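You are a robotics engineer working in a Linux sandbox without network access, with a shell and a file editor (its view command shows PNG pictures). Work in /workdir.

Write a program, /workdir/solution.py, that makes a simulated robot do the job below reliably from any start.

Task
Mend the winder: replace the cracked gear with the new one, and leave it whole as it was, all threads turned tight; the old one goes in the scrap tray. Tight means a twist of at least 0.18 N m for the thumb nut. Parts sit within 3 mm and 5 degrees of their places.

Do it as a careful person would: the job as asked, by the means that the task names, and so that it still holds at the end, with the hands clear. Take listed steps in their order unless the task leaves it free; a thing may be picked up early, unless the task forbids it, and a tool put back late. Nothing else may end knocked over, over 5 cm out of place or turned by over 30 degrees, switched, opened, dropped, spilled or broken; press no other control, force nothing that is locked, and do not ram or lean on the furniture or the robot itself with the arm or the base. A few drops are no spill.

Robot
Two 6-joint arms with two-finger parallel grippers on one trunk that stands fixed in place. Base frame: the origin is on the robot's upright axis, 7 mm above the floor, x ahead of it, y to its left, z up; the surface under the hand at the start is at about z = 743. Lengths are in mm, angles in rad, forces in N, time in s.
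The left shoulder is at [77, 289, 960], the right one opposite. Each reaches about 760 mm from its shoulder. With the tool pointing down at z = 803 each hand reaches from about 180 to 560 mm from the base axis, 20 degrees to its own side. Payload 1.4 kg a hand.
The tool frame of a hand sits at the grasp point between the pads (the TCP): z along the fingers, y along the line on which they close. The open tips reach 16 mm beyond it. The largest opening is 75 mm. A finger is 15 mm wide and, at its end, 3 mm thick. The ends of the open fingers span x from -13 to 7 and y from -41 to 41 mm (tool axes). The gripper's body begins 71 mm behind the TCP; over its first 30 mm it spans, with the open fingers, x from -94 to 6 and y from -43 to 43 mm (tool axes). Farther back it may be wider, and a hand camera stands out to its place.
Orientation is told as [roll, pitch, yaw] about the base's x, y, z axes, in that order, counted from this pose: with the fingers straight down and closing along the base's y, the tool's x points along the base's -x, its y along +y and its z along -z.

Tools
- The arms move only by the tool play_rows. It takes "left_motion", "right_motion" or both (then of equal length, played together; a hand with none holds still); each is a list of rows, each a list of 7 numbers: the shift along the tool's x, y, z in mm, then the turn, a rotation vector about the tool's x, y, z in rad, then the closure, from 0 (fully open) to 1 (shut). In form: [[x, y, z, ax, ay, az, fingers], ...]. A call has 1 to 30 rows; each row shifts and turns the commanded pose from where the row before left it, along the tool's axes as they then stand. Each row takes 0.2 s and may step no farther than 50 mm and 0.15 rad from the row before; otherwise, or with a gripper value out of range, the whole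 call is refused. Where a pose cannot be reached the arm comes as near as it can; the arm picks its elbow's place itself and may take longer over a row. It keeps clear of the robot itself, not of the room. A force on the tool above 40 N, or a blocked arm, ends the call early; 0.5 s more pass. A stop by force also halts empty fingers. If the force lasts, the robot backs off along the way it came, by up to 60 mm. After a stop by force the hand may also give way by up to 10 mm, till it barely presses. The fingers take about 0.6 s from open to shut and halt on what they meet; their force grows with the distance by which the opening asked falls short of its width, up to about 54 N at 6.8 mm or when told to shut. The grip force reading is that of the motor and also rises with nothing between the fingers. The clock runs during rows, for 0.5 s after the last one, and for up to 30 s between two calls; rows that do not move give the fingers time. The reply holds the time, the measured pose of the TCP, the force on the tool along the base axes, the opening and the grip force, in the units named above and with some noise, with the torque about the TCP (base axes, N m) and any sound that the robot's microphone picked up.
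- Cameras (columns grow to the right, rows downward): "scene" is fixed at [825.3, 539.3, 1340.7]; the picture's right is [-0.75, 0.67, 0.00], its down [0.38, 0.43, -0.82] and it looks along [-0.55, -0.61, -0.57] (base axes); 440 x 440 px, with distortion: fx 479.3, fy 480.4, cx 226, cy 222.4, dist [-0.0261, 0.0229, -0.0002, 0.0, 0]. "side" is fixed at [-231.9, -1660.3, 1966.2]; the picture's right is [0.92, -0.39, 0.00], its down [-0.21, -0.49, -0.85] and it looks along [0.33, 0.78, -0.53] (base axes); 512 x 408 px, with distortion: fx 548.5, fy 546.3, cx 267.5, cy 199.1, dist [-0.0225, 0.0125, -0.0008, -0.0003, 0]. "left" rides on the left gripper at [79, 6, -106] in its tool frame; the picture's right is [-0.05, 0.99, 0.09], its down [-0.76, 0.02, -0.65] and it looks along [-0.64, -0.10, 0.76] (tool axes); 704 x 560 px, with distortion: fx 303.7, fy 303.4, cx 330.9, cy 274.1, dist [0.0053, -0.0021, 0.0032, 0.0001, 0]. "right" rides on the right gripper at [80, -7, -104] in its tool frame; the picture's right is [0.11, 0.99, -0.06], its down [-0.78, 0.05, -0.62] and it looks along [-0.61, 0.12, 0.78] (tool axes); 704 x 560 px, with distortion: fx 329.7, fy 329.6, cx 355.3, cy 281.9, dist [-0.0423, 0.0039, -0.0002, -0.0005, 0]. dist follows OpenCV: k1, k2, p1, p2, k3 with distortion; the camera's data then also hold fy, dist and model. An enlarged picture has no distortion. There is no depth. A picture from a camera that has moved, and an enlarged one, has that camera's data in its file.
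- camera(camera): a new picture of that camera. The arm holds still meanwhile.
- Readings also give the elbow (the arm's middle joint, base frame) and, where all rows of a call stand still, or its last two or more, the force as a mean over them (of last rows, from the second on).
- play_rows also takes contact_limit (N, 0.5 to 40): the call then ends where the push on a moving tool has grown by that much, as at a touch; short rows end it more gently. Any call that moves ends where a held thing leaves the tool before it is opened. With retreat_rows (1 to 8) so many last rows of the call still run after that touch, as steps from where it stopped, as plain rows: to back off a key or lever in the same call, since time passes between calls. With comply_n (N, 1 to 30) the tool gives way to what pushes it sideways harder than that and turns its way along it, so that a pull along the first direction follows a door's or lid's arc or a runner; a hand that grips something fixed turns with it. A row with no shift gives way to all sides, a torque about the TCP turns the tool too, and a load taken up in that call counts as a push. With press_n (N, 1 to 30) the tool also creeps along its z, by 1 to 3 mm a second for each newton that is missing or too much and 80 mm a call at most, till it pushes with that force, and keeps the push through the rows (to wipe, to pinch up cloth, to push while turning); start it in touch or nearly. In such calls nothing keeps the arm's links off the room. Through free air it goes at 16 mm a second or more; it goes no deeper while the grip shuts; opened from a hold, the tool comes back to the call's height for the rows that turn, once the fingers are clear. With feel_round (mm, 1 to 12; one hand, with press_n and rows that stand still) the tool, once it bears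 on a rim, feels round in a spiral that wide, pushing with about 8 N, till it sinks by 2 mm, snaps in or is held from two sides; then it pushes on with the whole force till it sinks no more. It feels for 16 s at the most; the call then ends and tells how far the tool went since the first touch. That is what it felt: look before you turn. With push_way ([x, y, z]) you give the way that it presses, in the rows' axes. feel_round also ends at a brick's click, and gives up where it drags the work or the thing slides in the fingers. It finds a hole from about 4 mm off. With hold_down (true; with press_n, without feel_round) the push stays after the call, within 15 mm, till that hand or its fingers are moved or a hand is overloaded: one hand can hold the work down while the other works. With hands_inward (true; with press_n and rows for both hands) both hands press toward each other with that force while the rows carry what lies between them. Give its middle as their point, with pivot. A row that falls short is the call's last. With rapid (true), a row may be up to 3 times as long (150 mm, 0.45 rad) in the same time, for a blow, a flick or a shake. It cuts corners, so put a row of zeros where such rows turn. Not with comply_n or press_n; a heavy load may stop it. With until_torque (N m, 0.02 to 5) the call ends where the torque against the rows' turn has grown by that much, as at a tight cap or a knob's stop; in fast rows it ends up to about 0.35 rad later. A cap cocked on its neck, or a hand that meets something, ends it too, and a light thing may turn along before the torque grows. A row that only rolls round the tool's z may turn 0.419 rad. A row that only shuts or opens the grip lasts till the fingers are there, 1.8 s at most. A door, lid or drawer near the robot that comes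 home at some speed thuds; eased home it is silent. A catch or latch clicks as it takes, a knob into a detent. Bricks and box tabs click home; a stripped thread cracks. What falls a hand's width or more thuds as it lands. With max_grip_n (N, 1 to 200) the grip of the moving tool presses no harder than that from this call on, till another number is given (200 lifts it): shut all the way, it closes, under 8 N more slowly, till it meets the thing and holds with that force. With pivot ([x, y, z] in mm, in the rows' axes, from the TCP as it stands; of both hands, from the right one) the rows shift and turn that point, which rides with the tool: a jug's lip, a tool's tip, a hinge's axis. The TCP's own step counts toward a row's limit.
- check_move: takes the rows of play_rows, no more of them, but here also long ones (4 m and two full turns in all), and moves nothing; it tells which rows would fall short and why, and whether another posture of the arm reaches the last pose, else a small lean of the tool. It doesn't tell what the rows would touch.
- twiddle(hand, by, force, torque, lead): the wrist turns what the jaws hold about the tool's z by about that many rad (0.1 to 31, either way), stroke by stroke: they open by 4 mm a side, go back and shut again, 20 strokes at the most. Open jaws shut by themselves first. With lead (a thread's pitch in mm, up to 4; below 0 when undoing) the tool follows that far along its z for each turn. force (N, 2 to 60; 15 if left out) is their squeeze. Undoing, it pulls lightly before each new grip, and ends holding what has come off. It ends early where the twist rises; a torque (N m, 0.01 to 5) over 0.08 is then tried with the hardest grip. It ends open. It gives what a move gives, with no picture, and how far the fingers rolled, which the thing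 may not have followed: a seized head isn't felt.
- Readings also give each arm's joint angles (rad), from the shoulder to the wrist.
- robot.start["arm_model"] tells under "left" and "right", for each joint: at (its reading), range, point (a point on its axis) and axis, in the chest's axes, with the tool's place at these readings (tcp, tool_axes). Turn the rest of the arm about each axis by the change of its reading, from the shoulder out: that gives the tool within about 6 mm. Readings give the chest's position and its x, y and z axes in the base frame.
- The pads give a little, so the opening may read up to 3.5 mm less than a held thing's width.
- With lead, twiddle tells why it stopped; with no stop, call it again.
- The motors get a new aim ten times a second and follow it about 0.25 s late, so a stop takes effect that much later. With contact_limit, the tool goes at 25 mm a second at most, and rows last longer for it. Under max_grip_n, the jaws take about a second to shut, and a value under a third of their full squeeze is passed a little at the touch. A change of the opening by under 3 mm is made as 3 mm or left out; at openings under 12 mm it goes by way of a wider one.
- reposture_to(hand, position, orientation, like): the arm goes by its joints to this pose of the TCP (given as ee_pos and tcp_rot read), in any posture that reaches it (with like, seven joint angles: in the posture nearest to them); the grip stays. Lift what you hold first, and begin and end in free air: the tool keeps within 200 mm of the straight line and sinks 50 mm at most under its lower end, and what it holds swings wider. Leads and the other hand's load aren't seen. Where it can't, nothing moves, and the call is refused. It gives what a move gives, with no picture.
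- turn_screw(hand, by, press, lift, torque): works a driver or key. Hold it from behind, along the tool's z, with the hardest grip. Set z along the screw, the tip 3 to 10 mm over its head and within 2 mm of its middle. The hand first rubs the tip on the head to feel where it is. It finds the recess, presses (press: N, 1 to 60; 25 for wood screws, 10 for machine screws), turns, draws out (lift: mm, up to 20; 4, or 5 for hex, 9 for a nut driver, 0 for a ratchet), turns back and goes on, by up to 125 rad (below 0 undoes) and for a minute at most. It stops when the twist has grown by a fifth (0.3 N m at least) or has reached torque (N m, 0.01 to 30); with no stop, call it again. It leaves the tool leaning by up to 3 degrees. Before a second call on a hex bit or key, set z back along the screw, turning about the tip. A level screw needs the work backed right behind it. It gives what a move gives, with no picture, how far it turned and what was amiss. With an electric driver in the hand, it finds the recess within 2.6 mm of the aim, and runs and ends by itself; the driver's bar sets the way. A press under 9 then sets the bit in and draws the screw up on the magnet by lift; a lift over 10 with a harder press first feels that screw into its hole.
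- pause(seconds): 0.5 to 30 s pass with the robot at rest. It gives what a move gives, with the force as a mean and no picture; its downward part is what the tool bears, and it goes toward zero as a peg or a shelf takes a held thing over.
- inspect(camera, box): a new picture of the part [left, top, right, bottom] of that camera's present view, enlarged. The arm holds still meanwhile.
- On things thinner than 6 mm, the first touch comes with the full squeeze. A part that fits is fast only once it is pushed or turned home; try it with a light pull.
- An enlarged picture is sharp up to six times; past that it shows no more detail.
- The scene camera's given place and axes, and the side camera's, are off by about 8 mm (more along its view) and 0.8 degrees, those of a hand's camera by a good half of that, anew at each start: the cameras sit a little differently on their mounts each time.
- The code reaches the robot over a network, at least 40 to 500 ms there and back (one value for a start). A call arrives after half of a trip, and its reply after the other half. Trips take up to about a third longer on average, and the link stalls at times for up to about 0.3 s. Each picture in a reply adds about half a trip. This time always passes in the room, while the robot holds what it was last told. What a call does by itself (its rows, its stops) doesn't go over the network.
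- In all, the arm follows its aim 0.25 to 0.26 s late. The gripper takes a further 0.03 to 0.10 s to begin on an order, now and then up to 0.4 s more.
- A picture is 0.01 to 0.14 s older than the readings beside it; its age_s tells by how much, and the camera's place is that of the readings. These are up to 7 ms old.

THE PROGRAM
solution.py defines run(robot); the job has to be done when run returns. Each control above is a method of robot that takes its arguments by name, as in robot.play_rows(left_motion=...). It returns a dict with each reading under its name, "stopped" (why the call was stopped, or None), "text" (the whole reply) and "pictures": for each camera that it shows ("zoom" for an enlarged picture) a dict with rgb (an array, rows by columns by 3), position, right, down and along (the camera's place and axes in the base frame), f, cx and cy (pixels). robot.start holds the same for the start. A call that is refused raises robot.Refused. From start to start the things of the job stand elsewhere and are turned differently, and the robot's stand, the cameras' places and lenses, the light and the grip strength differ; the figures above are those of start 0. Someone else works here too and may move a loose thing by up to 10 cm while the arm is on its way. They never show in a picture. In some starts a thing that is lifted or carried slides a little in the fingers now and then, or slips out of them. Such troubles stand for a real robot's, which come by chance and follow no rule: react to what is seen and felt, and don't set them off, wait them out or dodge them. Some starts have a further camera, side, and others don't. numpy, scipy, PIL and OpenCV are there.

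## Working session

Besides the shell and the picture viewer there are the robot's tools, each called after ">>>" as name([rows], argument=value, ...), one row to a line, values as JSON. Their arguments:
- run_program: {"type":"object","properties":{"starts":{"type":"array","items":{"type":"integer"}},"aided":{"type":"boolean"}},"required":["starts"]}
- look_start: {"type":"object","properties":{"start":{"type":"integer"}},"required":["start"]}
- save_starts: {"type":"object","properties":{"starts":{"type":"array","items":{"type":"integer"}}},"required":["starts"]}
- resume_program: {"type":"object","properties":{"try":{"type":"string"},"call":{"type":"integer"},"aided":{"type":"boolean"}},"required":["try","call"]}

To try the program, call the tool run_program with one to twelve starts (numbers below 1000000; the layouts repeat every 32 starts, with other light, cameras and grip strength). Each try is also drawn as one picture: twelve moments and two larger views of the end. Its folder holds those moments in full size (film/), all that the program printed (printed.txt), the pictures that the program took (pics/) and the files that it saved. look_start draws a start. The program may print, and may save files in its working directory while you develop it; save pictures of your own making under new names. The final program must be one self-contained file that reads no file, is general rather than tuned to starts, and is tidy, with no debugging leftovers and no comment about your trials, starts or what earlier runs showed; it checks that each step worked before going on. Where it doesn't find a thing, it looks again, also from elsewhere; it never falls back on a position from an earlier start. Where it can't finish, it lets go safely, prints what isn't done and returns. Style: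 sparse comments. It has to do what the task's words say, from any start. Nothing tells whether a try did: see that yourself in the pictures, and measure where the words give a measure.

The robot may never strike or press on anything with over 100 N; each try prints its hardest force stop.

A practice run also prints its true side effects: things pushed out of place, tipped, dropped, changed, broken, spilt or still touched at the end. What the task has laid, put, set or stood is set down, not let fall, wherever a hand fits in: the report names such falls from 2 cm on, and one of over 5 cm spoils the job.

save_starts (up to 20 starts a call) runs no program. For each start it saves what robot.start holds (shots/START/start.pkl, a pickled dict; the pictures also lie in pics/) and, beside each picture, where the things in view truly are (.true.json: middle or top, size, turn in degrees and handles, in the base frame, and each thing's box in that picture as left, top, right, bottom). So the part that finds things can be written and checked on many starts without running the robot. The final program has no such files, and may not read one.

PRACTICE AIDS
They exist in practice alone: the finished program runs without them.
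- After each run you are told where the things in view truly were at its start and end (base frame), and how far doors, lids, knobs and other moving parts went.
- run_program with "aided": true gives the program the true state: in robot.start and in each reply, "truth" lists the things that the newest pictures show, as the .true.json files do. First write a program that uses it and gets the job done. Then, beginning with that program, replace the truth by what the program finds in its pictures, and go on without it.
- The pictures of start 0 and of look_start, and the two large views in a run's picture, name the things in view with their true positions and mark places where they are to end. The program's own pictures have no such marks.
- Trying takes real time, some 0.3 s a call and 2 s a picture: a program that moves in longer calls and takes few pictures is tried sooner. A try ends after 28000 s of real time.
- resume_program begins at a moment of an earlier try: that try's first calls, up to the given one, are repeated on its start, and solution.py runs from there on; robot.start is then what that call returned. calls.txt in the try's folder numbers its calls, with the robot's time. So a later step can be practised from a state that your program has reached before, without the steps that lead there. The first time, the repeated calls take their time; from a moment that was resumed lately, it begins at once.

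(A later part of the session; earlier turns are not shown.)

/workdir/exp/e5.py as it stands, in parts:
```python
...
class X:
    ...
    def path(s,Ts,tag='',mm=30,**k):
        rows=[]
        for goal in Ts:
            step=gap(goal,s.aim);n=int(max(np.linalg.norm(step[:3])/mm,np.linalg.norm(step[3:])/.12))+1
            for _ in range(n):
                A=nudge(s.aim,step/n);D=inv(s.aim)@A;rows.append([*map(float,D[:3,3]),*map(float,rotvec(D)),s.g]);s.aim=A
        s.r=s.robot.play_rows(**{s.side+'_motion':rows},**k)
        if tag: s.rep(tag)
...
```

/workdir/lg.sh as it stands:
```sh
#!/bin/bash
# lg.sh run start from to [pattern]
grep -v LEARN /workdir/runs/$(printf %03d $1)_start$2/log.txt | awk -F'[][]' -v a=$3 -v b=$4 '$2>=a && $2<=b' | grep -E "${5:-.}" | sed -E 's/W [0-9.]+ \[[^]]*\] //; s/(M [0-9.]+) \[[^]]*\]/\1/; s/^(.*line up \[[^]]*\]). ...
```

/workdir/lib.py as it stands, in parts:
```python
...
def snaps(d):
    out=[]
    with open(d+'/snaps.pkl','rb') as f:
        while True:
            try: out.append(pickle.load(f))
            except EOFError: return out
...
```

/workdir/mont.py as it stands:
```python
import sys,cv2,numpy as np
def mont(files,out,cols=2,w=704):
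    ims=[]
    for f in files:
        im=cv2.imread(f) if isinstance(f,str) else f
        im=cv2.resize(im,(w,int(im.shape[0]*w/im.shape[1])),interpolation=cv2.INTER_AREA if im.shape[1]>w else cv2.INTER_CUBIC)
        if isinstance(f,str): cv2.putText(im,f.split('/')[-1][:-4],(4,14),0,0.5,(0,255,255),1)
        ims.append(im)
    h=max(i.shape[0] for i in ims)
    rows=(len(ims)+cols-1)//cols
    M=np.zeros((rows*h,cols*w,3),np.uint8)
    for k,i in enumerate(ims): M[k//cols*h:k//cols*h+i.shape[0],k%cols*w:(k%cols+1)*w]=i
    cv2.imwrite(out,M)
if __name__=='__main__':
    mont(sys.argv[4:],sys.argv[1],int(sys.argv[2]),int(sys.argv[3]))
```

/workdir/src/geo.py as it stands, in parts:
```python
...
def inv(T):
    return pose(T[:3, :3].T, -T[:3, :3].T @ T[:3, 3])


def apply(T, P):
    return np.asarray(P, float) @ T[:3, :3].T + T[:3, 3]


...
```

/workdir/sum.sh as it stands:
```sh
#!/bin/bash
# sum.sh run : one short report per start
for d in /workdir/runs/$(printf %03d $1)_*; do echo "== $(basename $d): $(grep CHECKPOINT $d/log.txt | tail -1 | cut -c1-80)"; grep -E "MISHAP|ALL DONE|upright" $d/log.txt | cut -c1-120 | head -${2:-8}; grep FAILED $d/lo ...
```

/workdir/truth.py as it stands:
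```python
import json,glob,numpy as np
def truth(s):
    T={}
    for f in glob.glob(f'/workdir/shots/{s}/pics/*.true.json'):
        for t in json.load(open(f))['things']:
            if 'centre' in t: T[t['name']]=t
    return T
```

>>> run_program(starts=[20,52,84,116,19,83,48,49,50,85,206,234], aided=true)

```text
start 20: the program ran to its end; ended at 963 s after 385 calls; force stops 0; side effects: none; picture: runs/036_start20/film.png
truly, at the start (base frame, mm): wool winder base middle [429.0, 123.0, 802.0], turned -35.0 degrees; large gear middle [406.0, 138.0, 793.0], turned -35.0 degrees; new gear middle [653.0, 41.0, 773.0], turned -48.0 degrees; gear bridge middle [429.0, 123.0, 794.0], turned -35.0 degrees; crank middle [406.0, 138.0, 819.0], turned -35.0 degrees; winding cone middle [473.0, 91.0, 843.0], turned -35.0 degrees; thumb nut middle [345.0, 181.0, 808.0], turned -35.0 degrees; cracked gear middle [475.0, 94.0, 793.0], turned -35.0 degrees; scrap tray top [214.0, 316.0, 761.0], turned -33.0 degrees; scrap tray middle [214.0, 316.0, 771.0], turned -33.0 degrees; leaflet middle [609.0, 300.0, 890.0], turned -34.0 degrees; bobbin middle [441.0, 494.0, 767.0], turned -34.0 degrees; empty bobbin middle [401.0, 521.0, 767.0], turned -34.0 degrees; thread tension dial middle [624.0, 448.0, 1027.0], turned to 41.1 degrees (shut 0.0, open 110.0); empty bobbin middle [361.0, 547.0, 767.0], turned -34.0 degrees; fabric swatch middle [257.0, 533.0, 757.0], its own corners [[174.0, 488.0, 757.0], [251.0, 444.0, 757.0], [336.0, 578.0, 757.0], [259.0, 622.0, 757.0]], 100% lying open
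truly, at the end (base frame, mm): wool winder base middle [670.0, 23.0, 802.0], turned -25.0 degrees; large gear middle [646.0, 35.0, 793.0], turned -21.0 degrees; new gear middle [356.0, 296.0, 773.0], turned -20.0 degrees; gear bridge middle [608.0, -89.0, 761.0], turned -15.0 degrees; crank middle [302.0, 252.0, 777.0], turned -11.0 degrees; winding cone middle [557.0, 166.0, 801.0], turned -27.0 degrees; thumb nut middle [392.0, 281.0, 767.0], turned -104.0 degrees; cracked gear middle [722.0, 3.0, 793.0], turned -38.0 degrees; scrap tray top [214.0, 316.0, 761.0], turned -33.0 degrees; scrap tray middle [214.0, 316.0, 771.0], turned -33.0 degrees; fabric swatch middle [257.0, 533.0, 757.0], its own corners [[174.0, 488.0, 757.0], [251.0, 444.0, 757.0], [336.0, 578.0, 757.0], [259.0, 622.0, 757.0]], 100% lying open; empty bobbin middle [361.0, 547.0, 767.0], turned -34.0 degrees; empty bobbin middle [401.0, 521.0, 767.0], turned -34.0 degrees; bobbin middle [441.0, 494.0, 767.0], turned -34.0 degrees; bobbin tray middle [413.0, 538.0, 763.0], turned -34.0 degrees; bobbin middle [425.0, 556.0, 767.0], turned -34.0 degrees
truly, parts that move: thread tension dial turns from 0 (shut) to 110 (open) degrees: 41.1 at the start, 41.1 to 41.1 on the way, 41.1 at the end; needle position dial turns from 0 (shut) to 48 (open) degrees: 24 at the start, 24 to 24 on the way, 24 at the end; carrying handle turns from 0 (shut) to 90 (open) degrees: -0 at the start, -0 to -0 on the way, -0 at the end

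start 52: the program ran to its end; ended at 737 s after 313 calls; force stops 0; side effects: winder bridge is still touched; picture: runs/036_start52/film.png
truly, at the start (base frame, mm): wool winder base middle [429.0, 123.0, 797.0], turned -35.0 degrees; large gear middle [406.0, 138.0, 788.0], turned -35.0 degrees; new gear middle [653.0, 41.0, 768.0], turned -48.0 degrees; gear bridge middle [429.0, 123.0, 789.0], turned -35.0 degrees; crank middle [406.0, 138.0, 814.0], turned -35.0 degrees; winding cone middle [473.0, 91.0, 838.0], turned -35.0 degrees; thumb nut middle [345.0, 181.0, 803.0], turned -35.0 degrees; cracked gear middle [475.0, 94.0, 788.0], turned -35.0 degrees; scrap tray top [214.0, 316.0, 756.0], turned -33.0 degrees; scrap tray middle [214.0, 316.0, 766.0], turned -33.0 degrees; fabric swatch middle [257.0, 533.0, 752.0], its own corners [[174.0, 488.0, 752.0], [251.0, 444.0, 752.0], [336.0, 578.0, 752.0], [259.0, 622.0, 752.0]], 100% lying open; bobbin middle [441.0, 494.0, 762.0], turned -34.0 degrees; leaflet middle [609.0, 300.0, 885.0], turned -34.0 degrees; empty bobbin middle [401.0, 521.0, 762.0], turned -34.0 degrees; empty bobbin middle [361.0, 547.0, 762.0], turned -34.0 degrees; bobbin tray middle [413.0, 538.0, 758.0], turned -34.0 degrees
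truly, at the end (base frame, mm): wool winder base middle [480.0, 94.0, 797.0], turned -41.0 degrees; large gear middle [460.0, 111.0, 788.0], turned -39.0 degrees; new gear middle [277.0, 196.0, 768.0], turned 10.0 degrees; gear bridge middle [545.0, 40.0, 808.0], turned -27.0 degrees; crank middle [587.0, -25.0, 772.0], turned -44.0 degrees; winding cone middle [355.0, 294.0, 796.0], turned -28.0 degrees; thumb nut middle [482.0, 224.0, 762.0], turned -146.0 degrees; cracked gear middle [524.0, 60.0, 788.0], turned -43.0 degrees; scrap tray top [214.0, 316.0, 756.0], turned -33.0 degrees; leaflet middle [609.0, 300.0, 885.0], turned -34.0 degrees; scrap tray middle [214.0, 316.0, 766.0], turned -33.0 degrees; felt pen middle [843.0, 67.0, 758.0], turned 41.0 degrees; stitch selector dial middle [798.0, 300.0, 906.0], turned to 60.0 degrees (shut 0.0, open 180.0); stitch length dial middle [772.0, 317.0, 986.0], turned to 100.0 degrees (shut 0.0, open 200.0); pen cap middle [883.0, 21.0, 759.0], turned 41.0 degrees; needle position dial middle [697.0, 400.0, 1022.0], turned to 24.0 degrees (shut 0.0, open 48.0)
truly, parts that move: stitch length dial turns from 0 (shut) to 200 (open) degrees: 100 at the start, 100 to 100 on the way, 100 at the end; stitch selector dial turns from 0 (shut) to 180 (open) degrees: 60 at the start, 60 to 60 on the way, 60 at the end; needle position dial turns from 0 (shut) to 48 (open) degrees: 24 at the start, 24 to 24 on the way, 24 at the end; thread tension dial turns from 0 (shut) to 110 (open) degrees: 41.1 at the start, 41.1 to 41.1 on the way, 41.1 at the end; stitch width dial turns from 0 (shut) to 88 (open) degrees: 0 at the start, 0 to 0 on the way, 0 at the end

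start 84: the program ran to its end; ended at 1445 s after 661 calls; force stops 0; side effects: none; picture: runs/036_start84/film.png
truly, at the start (base frame, mm): wool winder base middle [429.0, 122.0, 799.0], turned -35.0 degrees; large gear middle [406.0, 138.0, 790.0], turned -35.0 degrees; new gear middle [653.0, 41.0, 770.0], turned -48.0 degrees; gear bridge middle [429.0, 122.0, 790.0], turned -35.0 degrees; crank middle [406.0, 138.0, 815.0], turned -35.0 degrees; winding cone middle [473.0, 91.0, 839.0], turned -35.0 degrees; thumb nut middle [345.0, 181.0, 804.0], turned -35.0 degrees; cracked gear middle [475.0, 93.0, 790.0], turned -35.0 degrees; scrap tray top [214.0, 316.0, 757.0], turned -33.0 degrees; scrap tray middle [214.0, 316.0, 767.0], turned -33.0 degrees; bobbin middle [441.0, 494.0, 763.0], turned -34.0 degrees; empty bobbin middle [402.0, 521.0, 763.0], turned -34.0 degrees; empty bobbin middle [362.0, 547.0, 763.0], turned -34.0 degrees; fabric swatch middle [257.0, 533.0, 754.0], its own corners [[174.0, 488.0, 754.0], [251.0, 443.0, 754.0], [336.0, 578.0, 754.0], [259.0, 622.0, 754.0]], 100% lying open; thread tension dial middle [625.0, 447.0, 1023.0], turned to 41.1 degrees (shut 0.0, open 110.0); bobbin tray middle [413.0, 538.0, 759.0], turned -34.0 degrees
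truly, at the end (base frame, mm): wool winder base middle [428.0, 123.0, 799.0], turned -36.0 degrees; large gear middle [406.0, 139.0, 790.0], turned -36.0 degrees; new gear middle [473.0, 92.0, 790.0], turned -36.0 degrees; gear bridge middle [428.0, 123.0, 790.0], turned -35.0 degrees; crank middle [407.0, 139.0, 815.0], turned -35.0 degrees; winding cone middle [472.0, 91.0, 839.0], turned -36.0 degrees; thumb nut middle [345.0, 183.0, 804.0], turned 7.0 degrees; cracked gear middle [234.0, 320.0, 774.0], turned 12.0 degrees; scrap tray top [214.0, 316.0, 757.0], turned -33.0 degrees; scrap tray middle [214.0, 316.0, 767.0], turned -33.0 degrees; fabric swatch middle [257.0, 533.0, 754.0], its own corners [[174.0, 488.0, 754.0], [251.0, 443.0, 754.0], [336.0, 578.0, 754.0], [259.0, 622.0, 754.0]], 100% lying open; empty bobbin middle [362.0, 547.0, 763.0], turned -34.0 degrees; bobbin tray middle [413.0, 538.0, 759.0], turned -34.0 degrees; bobbin middle [384.0, 582.0, 763.0], turned -34.0 degrees; fabric swatch middle [149.0, 604.0, 755.0], its own corners [[60.0, 572.0, 754.0], [129.0, 517.0, 755.0], [234.0, 637.0, 754.0], [166.0, 691.0, 754.0]], 100% lying open; tailor chalk middle [240.0, 684.0, 757.0], turned -2.0 degrees
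truly, parts that move: thread tension dial turns from 0 (shut) to 110 (open) degrees: 41.1 at the start, 41.1 to 41.1 on the way, 41.1 at the end; needle position dial turns from 0 (shut) to 48 (open) degrees: 24 at the start, 24 to 24 on the way, 24 at the end; stitch length dial turns from 0 (shut) to 200 (open) degrees: 100 at the start, 100 to 100 on the way, 100 at the end; stitch width dial turns from 0 (shut) to 88 (open) degrees: 0 at the start, 0 to 0 on the way, 0 at the end

start 116: the program ran to its end; ended at 1516 s after 661 calls; force stops 0; side effects: none; picture: runs/036_start116/film.png
truly, at the start (base frame, mm): wool winder base middle [429.0, 122.0, 802.0], turned -35.0 degrees; large gear middle [406.0, 138.0, 793.0], turned -35.0 degrees; new gear middle [653.0, 41.0, 773.0], turned -48.0 degrees; gear bridge middle [429.0, 122.0, 794.0], turned -35.0 degrees; crank middle [406.0, 138.0, 819.0], turned -35.0 degrees; winding cone middle [473.0, 91.0, 843.0], turned -35.0 degrees; thumb nut middle [345.0, 181.0, 808.0], turned -35.0 degrees; cracked gear middle [475.0, 93.0, 793.0], turned -35.0 degrees; scrap tray top [214.0, 316.0, 761.0], turned -33.0 degrees; scrap tray middle [214.0, 316.0, 771.0], turned -33.0 degrees; bobbin middle [441.0, 494.0, 767.0], turned -34.0 degrees; empty bobbin middle [402.0, 521.0, 767.0], turned -34.0 degrees; fabric swatch middle [257.0, 533.0, 757.0], its own corners [[174.0, 488.0, 757.0], [251.0, 443.0, 757.0], [336.0, 578.0, 757.0], [259.0, 622.0, 757.0]], 100% lying open; empty bobbin middle [362.0, 547.0, 767.0], turned -34.0 degrees; bobbin tray middle [413.0, 538.0, 763.0], turned -34.0 degrees; thread tension dial middle [625.0, 447.0, 1027.0], turned to 41.1 degrees (shut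 0.0, open 110.0)
truly, at the end (base frame, mm): wool winder base middle [445.0, 87.0, 802.0], turned -16.0 degrees; large gear middle [419.0, 95.0, 793.0], turned -36.0 degrees; new gear middle [498.0, 72.0, 793.0], turned -13.0 degrees; gear bridge middle [445.0, 87.0, 794.0], turned -15.0 degrees; crank middle [419.0, 95.0, 819.0], turned -36.0 degrees; winding cone middle [498.0, 73.0, 843.0], turned -15.0 degrees; thumb nut middle [347.0, 115.0, 808.0], turned 67.0 degrees; cracked gear middle [235.0, 316.0, 777.0], turned -116.0 degrees; scrap tray top [214.0, 316.0, 761.0], turned -33.0 degrees; scrap tray middle [214.0, 316.0, 771.0], turned -33.0 degrees; fabric swatch middle [257.0, 533.0, 757.0], its own corners [[174.0, 488.0, 757.0], [251.0, 443.0, 757.0], [336.0, 578.0, 757.0], [259.0, 622.0, 757.0]], 100% lying open; empty bobbin middle [402.0, 521.0, 767.0], turned -34.0 degrees; bobbin middle [441.0, 494.0, 767.0], turned -34.0 degrees; bobbin tray middle [413.0, 538.0, 763.0], turned -34.0 degrees; bobbin middle [425.0, 556.0, 767.0], turned -34.0 degrees; bobbin middle [465.0, 529.0, 767.0], turned -34.0 degrees
truly, parts that move: thread tension dial turns from 0 (shut) to 110 (open) degrees: 41.1 at the start, 41.1 to 41.1 on the way, 41.1 at the end; needle position dial turns from 0 (shut) to 48 (open) degrees: 24 at the start, 24 to 24 on the way, 24 at the end; stitch selector dial turns from 0 (shut) to 180 (open) degrees: 60 at the start, 60 to 60 on the way, 60 at the end

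start 19: the program ran to its end; ended at 1442 s after 621 calls; force stops 0; side effects: none; picture: runs/036_start19/film.png
truly, at the start (base frame, mm): wool winder base middle [473.0, -168.0, 795.0], turned -54.0 degrees; large gear middle [457.0, -146.0, 786.0], turned -54.0 degrees; new gear middle [614.0, -309.0, 766.0], turned -43.0 degrees; gear bridge middle [473.0, -168.0, 786.0], turned -54.0 degrees; crank middle [457.0, -146.0, 811.0], turned -54.0 degrees; winding cone middle [505.0, -212.0, 835.0], turned -54.0 degrees; thumb nut middle [413.0, -85.0, 800.0], turned -54.0 degrees; cracked gear middle [507.0, -210.0, 786.0], turned -54.0 degrees; scrap tray top [301.0, 84.0, 753.0], turned -45.0 degrees; scrap tray middle [301.0, 84.0, 763.0], turned -45.0 degrees; fabric swatch middle [391.0, 279.0, 750.0], its own corners [[298.0, 265.0, 749.0], [355.0, 197.0, 749.0], [481.0, 295.0, 750.0], [424.0, 362.0, 749.0]], 100% lying open; empty bobbin middle [523.0, 218.0, 759.0], turned -54.0 degrees; empty bobbin middle [494.0, 257.0, 759.0], turned -54.0 degrees; bobbin middle [551.0, 180.0, 759.0], turned -54.0 degrees; bobbin tray middle [540.0, 231.0, 755.0], turned -54.0 degrees; fabric swatch middle [313.0, 383.0, 750.0], its own corners [[220.0, 383.0, 750.0], [265.0, 308.0, 751.0], [404.0, 385.0, 750.0], [359.0, 459.0, 750.0]], 100% lying open
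truly, at the end (base frame, mm): wool winder base middle [471.0, -168.0, 795.0], turned -54.0 degrees; large gear middle [455.0, -146.0, 786.0], turned -54.0 degrees; new gear middle [503.0, -212.0, 786.0], turned -53.0 degrees; gear bridge middle [470.0, -168.0, 786.0], turned -54.0 degrees; crank middle [454.0, -146.0, 811.0], turned -54.0 degrees; winding cone middle [503.0, -211.0, 835.0], turned -53.0 degrees; thumb nut middle [411.0, -85.0, 800.0], turned 99.0 degrees; cracked gear middle [309.0, 96.0, 770.0], turned 1.0 degrees; scrap tray top [301.0, 84.0, 753.0], turned -45.0 degrees; fabric swatch middle [313.0, 383.0, 750.0], its own corners [[220.0, 383.0, 750.0], [265.0, 308.0, 751.0], [404.0, 385.0, 750.0], [359.0, 459.0, 750.0]], 100% lying open; fabric swatch middle [391.0, 279.0, 750.0], its own corners [[298.0, 265.0, 749.0], [355.0, 197.0, 749.0], [481.0, 295.0, 750.0], [424.0, 362.0, 749.0]], 100% lying open; empty bobbin middle [494.0, 257.0, 759.0], turned -54.0 degrees; bobbin middle [527.0, 282.0, 759.0], turned -54.0 degrees; empty bobbin middle [523.0, 218.0, 759.0], turned -54.0 degrees; bobbin tray middle [540.0, 231.0, 755.0], turned -54.0 degrees; scrap tray middle [301.0, 84.0, 763.0], turned -45.0 degrees
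truly, parts that move: bobbin cover slides from 0 (shut) to 32 (open) mm: 0 at the start, 0 to 0 on the way, 0 at the end; stitch selector dial turns from 0 (shut) to 180 (open) degrees: 60 at the start, 60 to 60 on the way, 60 at the end; reverse lever slides from 0 (shut) to 20 (open) mm: -0 at the start, -0 to -0 on the way, -0 at the end; stitch length dial turns from 0 (shut) to 200 (open) degrees: 100 at the start, 100 to 100 on the way, 100 at the end

start 83: the program ran to its end; ended at 1463 s after 632 calls; force stops 0; side effects: none; picture: runs/036_start83/film.png
truly, at the start (base frame, mm): wool winder base middle [473.0, -168.0, 801.0], turned -54.0 degrees; large gear middle [457.0, -146.0, 792.0], turned -54.0 degrees; new gear middle [614.0, -309.0, 772.0], turned -43.0 degrees; gear bridge middle [473.0, -168.0, 792.0], turned -54.0 degrees; crank middle [457.0, -146.0, 817.0], turned -54.0 degrees; winding cone middle [505.0, -212.0, 841.0], turned -54.0 degrees; thumb nut middle [413.0, -85.0, 806.0], turned -54.0 degrees; cracked gear middle [507.0, -210.0, 792.0], turned -54.0 degrees; scrap tray top [301.0, 84.0, 759.0], turned -45.0 degrees; scrap tray middle [301.0, 84.0, 769.0], turned -45.0 degrees; fabric swatch middle [391.0, 279.0, 756.0], its own corners [[298.0, 265.0, 756.0], [355.0, 197.0, 756.0], [481.0, 295.0, 756.0], [424.0, 362.0, 756.0]], 100% lying open; empty bobbin middle [523.0, 218.0, 765.0], turned -54.0 degrees; empty bobbin middle [494.0, 257.0, 765.0], turned -54.0 degrees; bobbin middle [551.0, 180.0, 765.0], turned -54.0 degrees; bobbin tray middle [540.0, 231.0, 761.0], turned -54.0 degrees; fabric swatch middle [313.0, 383.0, 757.0], its own corners [[220.0, 383.0, 756.0], [265.0, 308.0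, 757.0], [404.0, 385.0, 756.0], [359.0, 459.0, 756.0]], 100% lying open
truly, at the end (base frame, mm): wool winder base middle [472.0, -168.0, 801.0], turned -54.0 degrees; large gear middle [456.0, -146.0, 792.0], turned -54.0 degrees; new gear middle [504.0, -212.0, 792.0], turned -53.0 degrees; gear bridge middle [471.0, -168.0, 792.0], turned -54.0 degrees; crank middle [456.0, -145.0, 817.0], turned -54.0 degrees; winding cone middle [504.0, -211.0, 841.0], turned -53.0 degrees; thumb nut middle [412.0, -85.0, 806.0], turned 89.0 degrees; cracked gear middle [304.0, 86.0, 776.0], turned 0.0 degrees; scrap tray top [301.0, 84.0, 759.0], turned -45.0 degrees; fabric swatch middle [313.0, 383.0, 757.0], its own corners [[220.0, 383.0, 756.0], [265.0, 308.0, 757.0], [404.0, 385.0, 756.0], [359.0, 459.0, 756.0]], 100% lying open; tailor chalk middle [412.0, 436.0, 759.0], turned 37.0 degrees; fabric swatch middle [391.0, 279.0, 756.0], its own corners [[298.0, 265.0, 756.0], [355.0, 197.0, 756.0], [481.0, 295.0, 756.0], [424.0, 362.0, 756.0]], 100% lying open; ruler middle [264.0, 540.0, 757.0], turned 45.0 degrees; tailor chalk middle [418.0, 526.0, 759.0], turned -37.0 degrees; thimble middle [488.0, 413.0, 766.0], turned -86.0 degrees; empty bobbin middle [494.0, 257.0, 765.0], turned -54.0 degrees
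truly, parts that move: bobbin cover slides from 0 (shut) to 32 (open) mm: 0 at the start, 0 to 0 on the way, 0 at the end; presser foot slides from 0 (shut) to 9 (open) mm: 8 at the start, 8 to 8 on the way, 8 at the end; feed dog slides from -3 (shut) to 3 (open) mm: -0 at the start, -0 to -0 on the way, -0 at the end; thread tension dial turns from 0 (shut) to 110 (open) degrees: 41.1 at the start, 41.1 to 41.1 on the way, 41.1 at the end

start 48: the program ran to its end; ended at 1526 s after 675 calls; force stops 0; side effects: none; picture: runs/036_start48/film.png
truly, at the start (base frame, mm): wool winder base middle [467.0, -44.0, 792.0], turned -51.0 degrees; large gear middle [450.0, -23.0, 783.0], turned -51.0 degrees; new gear middle [693.0, -201.0, 763.0], turned -41.0 degrees; gear bridge middle [467.0, -44.0, 783.0], turned -51.0 degrees; crank middle [449.0, -23.0, 808.0], turned -51.0 degrees; winding cone middle [501.0, -87.0, 832.0], turned -51.0 degrees; thumb nut middle [402.0, 35.0, 797.0], turned -51.0 degrees; cracked gear middle [504.0, -84.0, 783.0], turned -51.0 degrees; scrap tray top [283.0, 194.0, 750.0], turned -51.0 degrees; scrap tray middle [283.0, 194.0, 760.0], turned -51.0 degrees; fabric swatch middle [381.0, 395.0, 747.0], its own corners [[291.0, 368.0, 746.0], [356.0, 309.0, 746.0], [468.0, 422.0, 747.0], [403.0, 481.0, 746.0]], 100% lying open; leaflet middle [675.0, 91.0, 879.0], turned -46.0 degrees; empty bobbin middle [520.0, 351.0, 756.0], turned -46.0 degrees; bobbin middle [553.0, 317.0, 756.0], turned -46.0 degrees; empty bobbin middle [486.0, 386.0, 756.0], turned -46.0 degrees
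truly, at the end (base frame, mm): wool winder base middle [467.0, -43.0, 792.0], turned -51.0 degrees; large gear middle [450.0, -22.0, 783.0], turned -51.0 degrees; new gear middle [501.0, -86.0, 783.0], turned -54.0 degrees; gear bridge middle [466.0, -43.0, 783.0], turned -51.0 degrees; crank middle [450.0, -22.0, 808.0], turned -51.0 degrees; winding cone middle [501.0, -85.0, 832.0], turned -55.0 degrees; thumb nut middle [403.0, 36.0, 797.0], turned 107.0 degrees; cracked gear middle [285.0, 195.0, 767.0], turned -6.0 degrees; scrap tray top [283.0, 194.0, 750.0], turned -51.0 degrees; fabric swatch middle [381.0, 395.0, 747.0], its own corners [[291.0, 368.0, 746.0], [356.0, 309.0, 746.0], [468.0, 422.0, 747.0], [403.0, 481.0, 746.0]], 100% lying open; fabric swatch middle [291.0, 488.0, 747.0], its own corners [[198.0, 476.0, 747.0], [253.0, 407.0, 748.0], [381.0, 501.0, 747.0], [327.0, 569.0, 747.0]], 100% lying open; scrap tray middle [283.0, 194.0, 760.0], turned -51.0 degrees; empty bobbin middle [486.0, 386.0, 756.0], turned -46.0 degrees; bobbin middle [516.0, 416.0, 756.0], turned -46.0 degrees; empty bobbin middle [520.0, 351.0, 756.0], turned -46.0 degrees; tailor chalk middle [272.0, 633.0, 750.0], turned -25.0 degrees
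truly, parts that move: bobbin cover slides from 0 (shut) to 32 (open) mm: 0 at the start, 0 to 0 on the way, 0 at the end; thread tension dial turns from 0 (shut) to 110 (open) degrees: 41.1 at the start, 41.1 to 41.1 on the way, 41.1 at the end; needle bar slides from 0 (shut) to 26 (open) mm: 0 at the start, 0 to 0 on the way, 0 at the end; stitch length dial turns from 0 (shut) to 200 (open) degrees: 100 at the start, 100 to 100 on the way, 100 at the end

start 49: the program ran to its end; ended at 1563 s after 606 calls; force stops 0; side effects: none; picture: runs/036_start49/film.png
truly, at the start (base frame, mm): wool winder base middle [442.0, -159.0, 802.0], turned -79.0 degrees; large gear middle [437.0, -132.0, 793.0], turned -79.0 degrees; new gear middle [498.0, -346.0, 773.0], turned -39.0 degrees; gear bridge middle [442.0, -159.0, 793.0], turned -79.0 degrees; crank middle [437.0, -132.0, 818.0], turned -79.0 degrees; winding cone middle [453.0, -212.0, 842.0], turned -79.0 degrees; thumb nut middle [422.0, -59.0, 807.0], turned -79.0 degrees; cracked gear middle [456.0, -212.0, 793.0], turned -79.0 degrees; scrap tray top [393.0, 134.0, 760.0], turned -68.0 degrees; scrap tray middle [393.0, 134.0, 770.0], turned -68.0 degrees; leaflet middle [633.0, -141.0, 889.0], turned -78.0 degrees; pen cap middle [570.0, -479.0, 763.0], turned -57.0 degrees; fabric swatch middle [542.0, 272.0, 757.0], its own corners [[451.0, 297.0, 756.0], [475.0, 212.0, 756.0], [630.0, 249.0, 757.0], [606.0, 334.0, 756.0]], 100% lying open; felt pen middle [622.0, -445.0, 762.0], turned -57.0 degrees
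truly, at the end (base frame, mm): wool winder base middle [441.0, -158.0, 802.0], turned -78.0 degrees; large gear middle [435.0, -132.0, 793.0], turned -78.0 degrees; new gear middle [452.0, -212.0, 793.0], turned -78.0 degrees; gear bridge middle [441.0, -158.0, 793.0], turned -78.0 degrees; crank middle [435.0, -131.0, 818.0], turned -78.0 degrees; winding cone middle [453.0, -212.0, 842.0], turned -78.0 degrees; thumb nut middle [420.0, -58.0, 807.0], turned 162.0 degrees; scrap tray top [393.0, 134.0, 760.0], turned -68.0 degrees; fabric swatch middle [514.0, 398.0, 757.0], its own corners [[428.0, 437.0, 757.0], [439.0, 349.0, 758.0], [597.0, 362.0, 757.0], [587.0, 449.0, 757.0]], 100% lying open; scrap tray middle [393.0, 134.0, 770.0], turned -68.0 degrees; fabric swatch middle [542.0, 272.0, 757.0], its own corners [[451.0, 297.0, 756.0], [475.0, 212.0, 756.0], [630.0, 249.0, 757.0], [606.0, 334.0, 756.0]], 100% lying open; pen cap middle [570.0, -479.0, 763.0], turned -57.0 degrees; ruler middle [546.0, 601.0, 758.0], turned 13.0 degrees; felt pen middle [622.0, -445.0, 762.0], turned -57.0 degrees; tailor chalk middle [671.0, 431.0, 760.0], turned -5.0 degrees; tailor chalk middle [648.0, 538.0, 760.0], turned -79.0 degrees
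truly, parts that move: thread tension dial turns from 0 (shut) to 110 (open) degrees: 41.1 at the start, 41.1 to 41.1 on the way, 41.1 at the end; thread take-up lever slides from 0 (shut) to 34 (open) mm: 0 at the start, 0 to 0 on the way, 0 at the end; stitch selector dial turns from 0 (shut) to 180 (open) degrees: 60 at the start, 60 to 60 on the way, 60 at the end; sewing pedal turns from 0 (shut) to 12 (open) degrees: -0 at the start, -0 to -0 on the way, -0 at the end

start 50: the program ran to its end; ended at 1388 s after 656 calls; force stops 0; side effects: none; picture: runs/036_start50/film.png
truly, at the start (base frame, mm): wool winder base middle [484.0, -30.0, 791.0], turned -91.0 degrees; large gear middle [485.0, -3.0, 782.0], turned -91.0 degrees; new gear middle [471.0, -240.0, 762.0], turned -150.0 degrees; gear bridge middle [484.0, -30.0, 783.0], turned -91.0 degrees; crank middle [484.0, -3.0, 808.0], turned -91.0 degrees; winding cone middle [483.0, -85.0, 832.0], turned -91.0 degrees; thumb nut middle [486.0, 72.0, 797.0], turned -91.0 degrees; cracked gear middle [487.0, -85.0, 782.0], turned -91.0 degrees; scrap tray top [552.0, 233.0, 750.0], turned -82.0 degrees; scrap tray middle [552.0, 233.0, 760.0], turned -82.0 degrees; leaflet middle [684.0, -107.0, 878.0], turned -102.0 degrees
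truly, at the end (base frame, mm): wool winder base middle [484.0, -30.0, 791.0], turned -91.0 degrees; large gear middle [485.0, -2.0, 782.0], turned -90.0 degrees; new gear middle [484.0, -84.0, 782.0], turned -90.0 degrees; gear bridge middle [485.0, -30.0, 783.0], turned -91.0 degrees; crank middle [484.0, -3.0, 808.0], turned -90.0 degrees; winding cone middle [484.0, -84.0, 832.0], turned -90.0 degrees; thumb nut middle [486.0, 72.0, 797.0], turned 37.0 degrees; cracked gear middle [552.0, 234.0, 766.0], turned -37.0 degrees; scrap tray top [552.0, 233.0, 750.0], turned -82.0 degrees; pen cap middle [531.0, -458.0, 753.0], turned -60.0 degrees; scrap tray middle [552.0, 233.0, 760.0], turned -82.0 degrees; felt pen middle [584.0, -428.0, 752.0], turned -60.0 degrees; sewing pedal middle [603.0, -596.0, 783.0], turned to -0.0 degrees (shut 0.0, open 12.0); foot control middle [604.0, -596.0, 759.0], turned -102.0 degrees
truly, parts that move: sewing pedal turns from 0 (shut) to 12 (open) degrees: -0 at the start, -0 to -0 on the way, -0 at the end; stitch selector dial turns from 0 (shut) to 180 (open) degrees: 60 at the start, 60 to 60 on the way, 60 at the end; stitch length dial turns from 0 (shut) to 200 (open) degrees: 100 at the start, 100 to 100 on the way, 100 at the end; needle position dial turns from 0 (shut) to 48 (open) degrees: 24 at the start, 24 to 24 on the way, 24 at the end; stitch width dial turns from 0 (shut) to 88 (open) degrees: 0 at the start, 0 to 0 on the way, 0 at the end; thread tension dial turns from 0 (shut) to 110 (open) degrees: 41.1 at the start, 41.1 to 41.1 on the way, 41.1 at the end

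start 85: the program ran to its end; ended at 1437 s after 583 calls; force stops 0; side effects: none; picture: runs/036_start85/film.png
truly, at the start (base frame, mm): wool winder base middle [437.0, -20.0, 796.0], turned -45.0 degrees; large gear middle [418.0, -1.0, 787.0], turned -45.0 degrees; new gear middle [574.0, -112.0, 767.0], turned -70.0 degrees; gear bridge middle [437.0, -20.0, 788.0], turned -45.0 degrees; crank middle [417.0, -1.0, 813.0], turned -45.0 degrees; winding cone middle [476.0, -58.0, 837.0], turned -45.0 degrees; thumb nut middle [364.0, 52.0, 802.0], turned -45.0 degrees; cracked gear middle [478.0, -56.0, 787.0], turned -45.0 degrees; scrap tray top [267.0, 277.0, 755.0], turned -53.0 degrees; scrap tray middle [267.0, 277.0, 765.0], turned -53.0 degrees; leaflet middle [588.0, 156.0, 883.0], turned -47.0 degrees; thread tension dial middle [636.0, 297.0, 1021.0], turned to 41.1 degrees (shut 0.0, open 110.0); bobbin cover middle [598.0, 311.0, 822.0], slid to 0.0 (shut 0.0, open 32.0); bobbin middle [468.0, 384.0, 761.0], turned -47.0 degrees; empty bobbin middle [436.0, 419.0, 761.0], turned -47.0 degrees; bobbin middle [608.0, 320.0, 815.0], turned -47.0 degrees
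truly, at the end (base frame, mm): wool winder base middle [436.0, -19.0, 796.0], turned -45.0 degrees; large gear middle [417.0, 0.0, 787.0], turned -45.0 degrees; new gear middle [475.0, -58.0, 787.0], turned -45.0 degrees; gear bridge middle [436.0, -19.0, 788.0], turned -45.0 degrees; crank middle [418.0, 0.0, 813.0], turned -45.0 degrees; winding cone middle [476.0, -58.0, 837.0], turned -45.0 degrees; thumb nut middle [364.0, 53.0, 802.0], turned 56.0 degrees; cracked gear middle [270.0, 276.0, 771.0], turned -8.0 degrees; scrap tray top [267.0, 277.0, 755.0], turned -53.0 degrees; fabric swatch middle [297.0, 463.0, 751.0], its own corners [[207.0, 438.0, 751.0], [272.0, 378.0, 751.0], [385.0, 489.0, 751.0], [320.0, 550.0, 751.0]], 100% lying open; scrap tray middle [267.0, 277.0, 765.0], turned -53.0 degrees; empty bobbin middle [403.0, 454.0, 761.0], turned -47.0 degrees; empty bobbin middle [436.0, 419.0, 761.0], turned -47.0 degrees; bobbin middle [433.0, 483.0, 761.0], turned -47.0 degrees; bobbin tray middle [451.0, 433.0, 757.0], turned -47.0 degrees; fabric swatch middle [208.0, 557.0, 752.0], its own corners [[115.0, 546.0, 752.0], [169.0, 477.0, 753.0], [298.0, 570.0, 752.0], [245.0, 638.0, 751.0]], 100% lying open
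truly, parts that move: thread tension dial turns from 0 (shut) to 110 (open) degrees: 41.1 at the start, 41.1 to 41.1 on the way, 41.1 at the end; bobbin cover slides from 0 (shut) to 32 (open) mm: 0 at the start, 0 to 0 on the way, 0 at the end; accessory drawer slides from 0 (shut) to 95 (open) mm: 0 at the start, 0 to 0 on the way, 0 at the end

start 206: the program ran to its end; ended at 1372 s after 646 calls; force stops 0; side effects: none; picture: runs/036_start206/film.png
truly, at the start (base frame, mm): wool winder base middle [473.0, -7.0, 796.0], turned -92.0 degrees; large gear middle [474.0, 20.0, 787.0], turned -92.0 degrees; new gear middle [539.0, -211.0, 767.0], turned -59.0 degrees; gear bridge middle [473.0, -7.0, 787.0], turned -92.0 degrees; crank middle [473.0, 20.0, 812.0], turned -92.0 degrees; winding cone middle [471.0, -62.0, 836.0], turned -92.0 degrees; thumb nut middle [476.0, 95.0, 801.0], turned -92.0 degrees; cracked gear middle [475.0, -62.0, 787.0], turned -92.0 degrees; scrap tray top [487.0, 280.0, 754.0], turned -86.0 degrees; scrap tray middle [487.0, 280.0, 764.0], turned -86.0 degrees; leaflet middle [707.0, 13.0, 883.0], turned -85.0 degrees
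truly, at the end (base frame, mm): wool winder base middle [473.0, -6.0, 796.0], turned -91.0 degrees; large gear middle [473.0, 21.0, 787.0], turned -91.0 degrees; new gear middle [471.0, -61.0, 787.0], turned -91.0 degrees; gear bridge middle [473.0, -7.0, 787.0], turned -92.0 degrees; crank middle [473.0, 21.0, 812.0], turned -91.0 degrees; winding cone middle [472.0, -61.0, 836.0], turned -91.0 degrees; thumb nut middle [475.0, 96.0, 801.0], turned 34.0 degrees; cracked gear middle [487.0, 282.0, 771.0], turned -41.0 degrees; scrap tray top [487.0, 280.0, 754.0], turned -86.0 degrees; scrap tray middle [487.0, 280.0, 764.0], turned -86.0 degrees; felt pen middle [652.0, -328.0, 756.0], turned 13.0 degrees; pen cap middle [666.0, -387.0, 758.0], turned 13.0 degrees
truly, parts that move: thread tension dial turns from 0 (shut) to 110 (open) degrees: 41.1 at the start, 41.1 to 41.1 on the way, 41.1 at the end; stitch length dial turns from 0 (shut) to 200 (open) degrees: 100 at the start, 100 to 100 on the way, 100 at the end; stitch width dial turns from 0 (shut) to 88 (open) degrees: 0 at the start, 0 to 0 on the way, 0 at the end; sewing pedal turns from 0 (shut) to 12 (open) degrees: -0 at the start, -0 to -0 on the way, -0 at the end; needle position dial turns from 0 (shut) to 48 (open) degrees: 24 at the start, 24 to 24 on the way, 24 at the end

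start 234: the program ran to its end; ended at 1482 s after 628 calls; force stops 0; side effects: none; picture: runs/036_start234/film.png
truly, at the start (base frame, mm): wool winder base middle [389.0, -90.0, 797.0], turned -70.0 degrees; large gear middle [379.0, -64.0, 788.0], turned -70.0 degrees; new gear middle [552.0, -296.0, 768.0], turned -71.0 degrees; gear bridge middle [389.0, -90.0, 789.0], turned -70.0 degrees; crank middle [379.0, -64.0, 814.0], turned -70.0 degrees; winding cone middle [408.0, -141.0, 838.0], turned -70.0 degrees; thumb nut middle [353.0, 6.0, 803.0], turned -70.0 degrees; cracked gear middle [411.0, -140.0, 788.0], turned -70.0 degrees; scrap tray top [282.0, 138.0, 756.0], turned -53.0 degrees; scrap tray middle [282.0, 138.0, 766.0], turned -53.0 degrees; leaflet middle [596.0, -24.0, 884.0], turned -56.0 degrees; fabric swatch middle [361.0, 327.0, 752.0], its own corners [[267.0, 318.0, 752.0], [321.0, 247.0, 752.0], [451.0, 339.0, 752.0], [398.0, 409.0, 752.0]], 100% lying open; thread take-up lever middle [628.0, 136.0, 1024.0], slid to 0.0 (shut 0.0, open 34.0); bobbin middle [516.0, 221.0, 761.0], turned -56.0 degrees; empty bobbin middle [490.0, 260.0, 761.0], turned -56.0 degrees; empty bobbin middle [463.0, 300.0, 761.0], turned -56.0 degrees
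truly, at the end (base frame, mm): wool winder base middle [388.0, -89.0, 797.0], turned -70.0 degrees; large gear middle [379.0, -64.0, 788.0], turned -69.0 degrees; new gear middle [407.0, -141.0, 788.0], turned -72.0 degrees; gear bridge middle [388.0, -90.0, 789.0], turned -70.0 degrees; crank middle [378.0, -64.0, 814.0], turned -69.0 degrees; winding cone middle [407.0, -141.0, 838.0], turned -72.0 degrees; thumb nut middle [353.0, 7.0, 803.0], turned 4.0 degrees; cracked gear middle [284.0, 139.0, 772.0], turned -8.0 degrees; scrap tray top [282.0, 138.0, 756.0], turned -53.0 degrees; fabric swatch middle [289.0, 435.0, 753.0], its own corners [[195.0, 439.0, 753.0], [237.0, 362.0, 754.0], [380.0, 432.0, 752.0], [338.0, 509.0, 752.0]], 100% lying open; fabric swatch middle [361.0, 327.0, 752.0], its own corners [[267.0, 318.0, 752.0], [321.0, 247.0, 752.0], [451.0, 339.0, 752.0], [398.0, 409.0, 752.0]], 100% lying open; thimble middle [440.0, 388.0, 762.0], turned -100.0 degrees; tailor chalk middle [422.0, 499.0, 755.0], turned 62.0 degrees; empty bobbin middle [463.0, 300.0, 761.0], turned -56.0 degrees; bobbin middle [497.0, 324.0, 761.0], turned -56.0 degrees; scrap tray middle [282.0, 138.0, 766.0], turned -53.0 degrees
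truly, parts that move: thread take-up lever slides from 0 (shut) to 34 (open) mm: 0 at the start, 0 to 0 on the way, 0 at the end; bobbin cover slides from 0 (shut) to 32 (open) mm: 0 at the start, 0 to 0 on the way, 0 at the end; stitch length dial turns from 0 (shut) to 200 (open) degrees: 100 at the start, 100 to 100 on the way, 100 at the end; needle position dial turns from 0 (shut) to 48 (open) degrees: 24 at the start, 24 to 24 on the way, 24 at the end; thread tension dial turns from 0 (shut) to 110 (open) degrees: 41.1 at the start, 41.1 to 41.1 on the way, 41.1 at the end
```

```bash
cd /workdir; ./sum.sh 36 | cut -c1-140 | head -60; for s in 20 52 116; do c=$(grep "CHECKPOINT take off the thumb" runs/036_start$s/log.txt | sed -E 's/^\[([0-9]+).*/\1/'); echo == $s; ./lg.sh 36 $s $((c+8)) $((c+30)) | cut -c1-140| head -16; done
```

```text
== 036_start116: [661] CHECKPOINT take the hands clear 2048 1515.6
[280] MISHAP the bridge slid in the fingers
[283] MISHAP the winder isn't where it was
[661] ALL DONE
== 036_start19: [621] CHECKPOINT take the hands clear 1873 1442.1
[621] ALL DONE
== 036_start20: [351] CHECKPOINT take off the bridge 1185 852.6
[68] MISHAP the new gear isn't quite where it was
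[266] MISHAP something is in the way of the thumb nut
[282] MISHAP the crank isn't where it was
[308] MISHAP the bridge slid in the fingers
[317] MISHAP something is in the way of the bridge
[324] MISHAP the bridge slid in the fingers
[335] MISHAP the bridge isn't seen
[367] MISHAP the winder isn't where it was
or: Non-positive determinant (left-handed or null coordinate frame) in rotation matrix 0: [[0. -0. 0.] [-0. 0. -0.] [0. -0. 0.]].
== 036_start206: [646] CHECKPOINT take the hands clear 1870 1372.2
[646] ALL DONE
== 036_start234: [628] CHECKPOINT take the hands clear 1967 1482.3
[628] ALL DONE
== 036_start48: [675] CHECKPOINT take the hands clear 2011 1525.7
[675] ALL DONE
== 036_start49: [606] CHECKPOINT take the hands clear 2046 1562.8
[606] ALL DONE
== 036_start50: [656] CHECKPOINT take the hands clear 1906 1388.0
[656] ALL DONE
== 036_start52: [265] CHECKPOINT take off the thumb nut 849 627.7
[288] MISHAP the bridge slid in the fingers
[292] MISHAP the bridge slid in the fingers
[296] MISHAP the bridge slid in the fingers
[301] MISHAP the bridge slid in the fingers
[305] MISHAP the bridge slid in the fingers
[309] MISHAP the bridge slid in the fingers
[313] MISHAP the bridge slid in the fingers
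^^ File "solution.py", line 1975, in persist raise Trouble(mishap) from mishap <run_path>.Trouble: the bridge slid in the fingers
== 036_start83: [632] CHECKPOINT take the hands clear 1940 1463.0
[632] ALL DONE
== 036_start84: [661] CHECKPOINT take the hands clear 1912 1444.6
[578] MISHAP the crank isn't seen
[661] ALL DONE
== 036_start85: [583] CHECKPOINT take the hands clear 1934 1437.2
[365] MISHAP the thumb nut doesn't take the thread
[583] ALL DONE
== 20
[284] LOOK left winder True [0. 0. 0.] y0.0 t0.0 TRUE [429 123 757] y-35 t0
[285] LOOK left crank False M 0.06 [-171.9 -31. 1.6] y22.6 t0.2 TRUE [-178 33 0] y24 t0
[288] recognise crank 0.69 True [-179.2 32.5 1.1] y24.1 t0.3 TRUE [-178 33 0] y24 t0
[288] REC crank True [-179. 16. -0.] M 0.69 937
[290] LOOK left thumb nut True M 0.62 [-120.2 109.4 0.5] y-96.8 t0.5 TRUE [-121 108 0] y-69 t0
[292] LOOK left crank True M 0.73 [-179.9 32.6 0.4] y24.2 t0.4 TRUE [-178 33 0] y24 t0
[294] LOOK left cone True M 0.77 [78.6 109.7 0.6] y7.8 t0.2 TRUE [80 109 0] y8 t0
[297] LOOK left bridge True M 0.77 [0. 0. 33.] y0.0 t0.0 TRUE [0 0 33] y0 t0
[297] reach miss [-1.41 0.75 26.12 -0.04 0.52 -0.22]
[300] LOOK left bridge True M 0.78 [0. 0. 33.] y0.0 t0.0 TRUE [0 0 33] y0 t0
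[300] reach miss [-0.55 -2.41 -0.12 -0.23 0.2 -0.43]
[303] LOOK left bridge True M 0.79 [0. 0. 33.] y0.0 t0.0 TRUE [0 0 33] y0 t0
[303] reach miss [0.3 1.08 -0.49 -0.15 0.06 0.01]
[305] lift 0 [-2.69 1.13 4.45 0.29 0.46 -0.1 ]
[306] LOOK left bridge False M 0.24 [2.6 0.6 66.8] y0.1 t0.4 TRUE [1 1 34] y-1 t9
== 52
[274] LOOK left cone True M 0.66 [-159.4 98. -0.3] y7.4 t0.1 TRUE [-159 98 0] y7 t0
[277] LOOK left bridge True M 0.72 [0. 0. 33.] y0.0 t0.0 TRUE [0 0 33] y0 t0
[277] reach miss [-1.78 0.66 26.16 -0.17 0.73 0.23]
[280] LOOK left bridge True M 0.72 [0. 0. 33.] y0.0 t0.0 TRUE [0 0 33] y0 t0
[280] reach miss [-0.39 2.06 -1.1 -0.18 0.32 0.28]
[283] LOOK left bridge True M 0.72 [0. 0. 33.] y0.0 t0.0 TRUE [0 0 33] y0 t0
[283] reach miss [-0.6 -0.54 -0.38 0.09 -0. -0.07]
[285] lift 0 [2.77 -1.03 7.17 -0.14 -0.59 -0.13]
[286] LOOK left bridge False M 0.38 [0.4 0.2 62.5] y0.3 t0.6 TRUE [1 -1 33] y0 t8
[287] LOOK left bridge False M 0.37 [1. 0.3 62.2] y0.3 t0.7 TRUE [1 -1 33] y0 t8
[288] IN HAND 0.4616682064897877 [286.04 -227.73 22.71 0.98 -1.44 0.98]
[288] MISHAP the bridge slid in the fingers
[290] LOOK left bridge False M 0.01 [357.1 5.2 -11.3] y7.7 t17.9 TRUE [1 0 31] y0 t17
[291] LOOK left bridge False M 0.00 [357.1 5.2 -11.3] y7.7 t17.9 TRUE [1 0 31] y0 t17
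[292] IN HAND 0.807274825695896 [-93.33 41.88 99.36 -11.29 -2.73 0.47]
[292] MISHAP the bridge slid in the fingers
== 116
[269] LOOK left bridge True M 0.78 [0. 0. 33.] y0.0 t0.0 TRUE [0 0 33] y0 t0
[269] reach miss [-1.46 1.22 27.35 0.13 0.2 0.13]
[272] LOOK left bridge True M 0.80 [0. 0. 33.] y0.0 t0.0 TRUE [0 0 33] y0 t0
[272] reach miss [-2.11 -1.17 -0.56 -0.26 -0.01 -0.17]
[275] LOOK left bridge True M 0.80 [0. 0. 33.] y0.0 t0.0 TRUE [0 0 33] y0 t0
[275] reach miss [-0.14 -0.41 0.51 -0.18 -0.28 -0.07]
[277] lift 0 [-1.82 0.65 8.02 0.17 0.65 0.03]
[278] LOOK left bridge False M 0.21 [2.2 0.5 64. ] y-0.0 t0.8 TRUE [1 0 32] y0 t8
[279] LOOK left bridge False M 0.36 [2.4 0.5 63.9] y-0.0 t0.8 TRUE [1 0 32] y0 t8
[280] IN HAND 0.34303122568619104 [-6.84 -9.67 33.24 -14.4 -8.39 -6.6 ]
[280] MISHAP the bridge slid in the fingers
[283] MISHAP the winder isn't where it was
[285] LOOK left winder False M 0.34 [0. 0. 0.] y0.0 t0.0 TRUE [470 93 755] y-23 t19
[289] LOOK left winder False [0. 0. 0.] y0.0 t0.0 TRUE [445 87 757] y-15 t0
[291] LOOK left winder True [0. 0. 0.] y0.0 t0.0 TRUE [445 87 757] y-15 t0
```

```bash
cd /workdir && cat > /tmp/w8.py <<'E'
from lib import *
import collections
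C=collections.Counter();T=collections.defaultdict(list)
for n in range(23,37):
  for d in sorted(glob.glob(f'runs/{n:03d}_*')):
    if not os.path.exists(d+'/snaps.pkl'): continue
    R=[s for s in snaps(d) if s['held']=='bridge' and s['tag']=='bridge']
    if R:
        s=R[0];x=int(round(apply(inv(s['grip']),(0,0,11))[0]/30)*30);B=None
        T[x].append((s['truth']['gear bridge']['tilt'],int(s['truth']['gear bridge']['foot_top_z'][0]-s['truth']['wool winder base']['foot_top_z'][0])))
for k,v in T.items(): print(k,len(v),sorted(v)[-6:],min(z for _,z in v))
E
./py /tmp/w8.py | head; grep -c "slid in" runs/0[23]*/log.txt | grep -v ":0" | head -20; grep -h "slid in" runs/0[23]*/log.txt | sed -E 's/^\[[0-9]+\] //' | sort | uniq -c
```

```text
0 93 [(1, 69), (1, 69), (1, 70), (1, 71), (1, 73), (1, 76)] 57
-30 3 [(1, 68), (2, 60), (2, 61)] 60
-90 3 [(8, 32), (8, 33), (9, 34)] 32
30 1 [(0, 72)] 72
runs/026_start108/log.txt:8
runs/032_start260/log.txt:1
runs/032_start271/log.txt:1
runs/036_start116/log.txt:1
runs/036_start20/log.txt:2
runs/036_start52/log.txt:8
      1 FAILED .py", line 1446, in watch raise Mishap(f"the {thing.name} slid in the fingers") <run_path>.Mishap: the bridge slid in the fingers The above exception was the direct cause of the following exception: Traceback (most recent call last): File "solution.py", line 1941, in run job.persist(*step); job.done = k + 1; checkpoint(job, name) ~~~~~~~~~~~^^^^^^^ File "solution.py", line 1822, in persist raise Trouble(mishap) from mishap <run_path>.Trouble: the bridge slid in the fingers
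      1 FAILED .py", line 1548, in watch raise Mishap(f"the {thing.name} slid in the fingers") <run_path>.Mishap: the bridge slid in the fingers The above exception was the direct cause of the following exception: Traceback (most recent call last): File "solution.py", line 2095, in run job.persist(*step); job.done = k + 1; checkpoint(job, name) ~~~~~~~~~~~^^^^^^^ File "solution.py", line 1975, in persist raise Trouble(mishap) from mishap <run_path>.Trouble: the bridge slid in the fingers
     17 MISHAP the bridge slid in the fingers
      1 MISHAP the cone slid in the fingers
      1 MISHAP the thumb nut slid in the fingers
```

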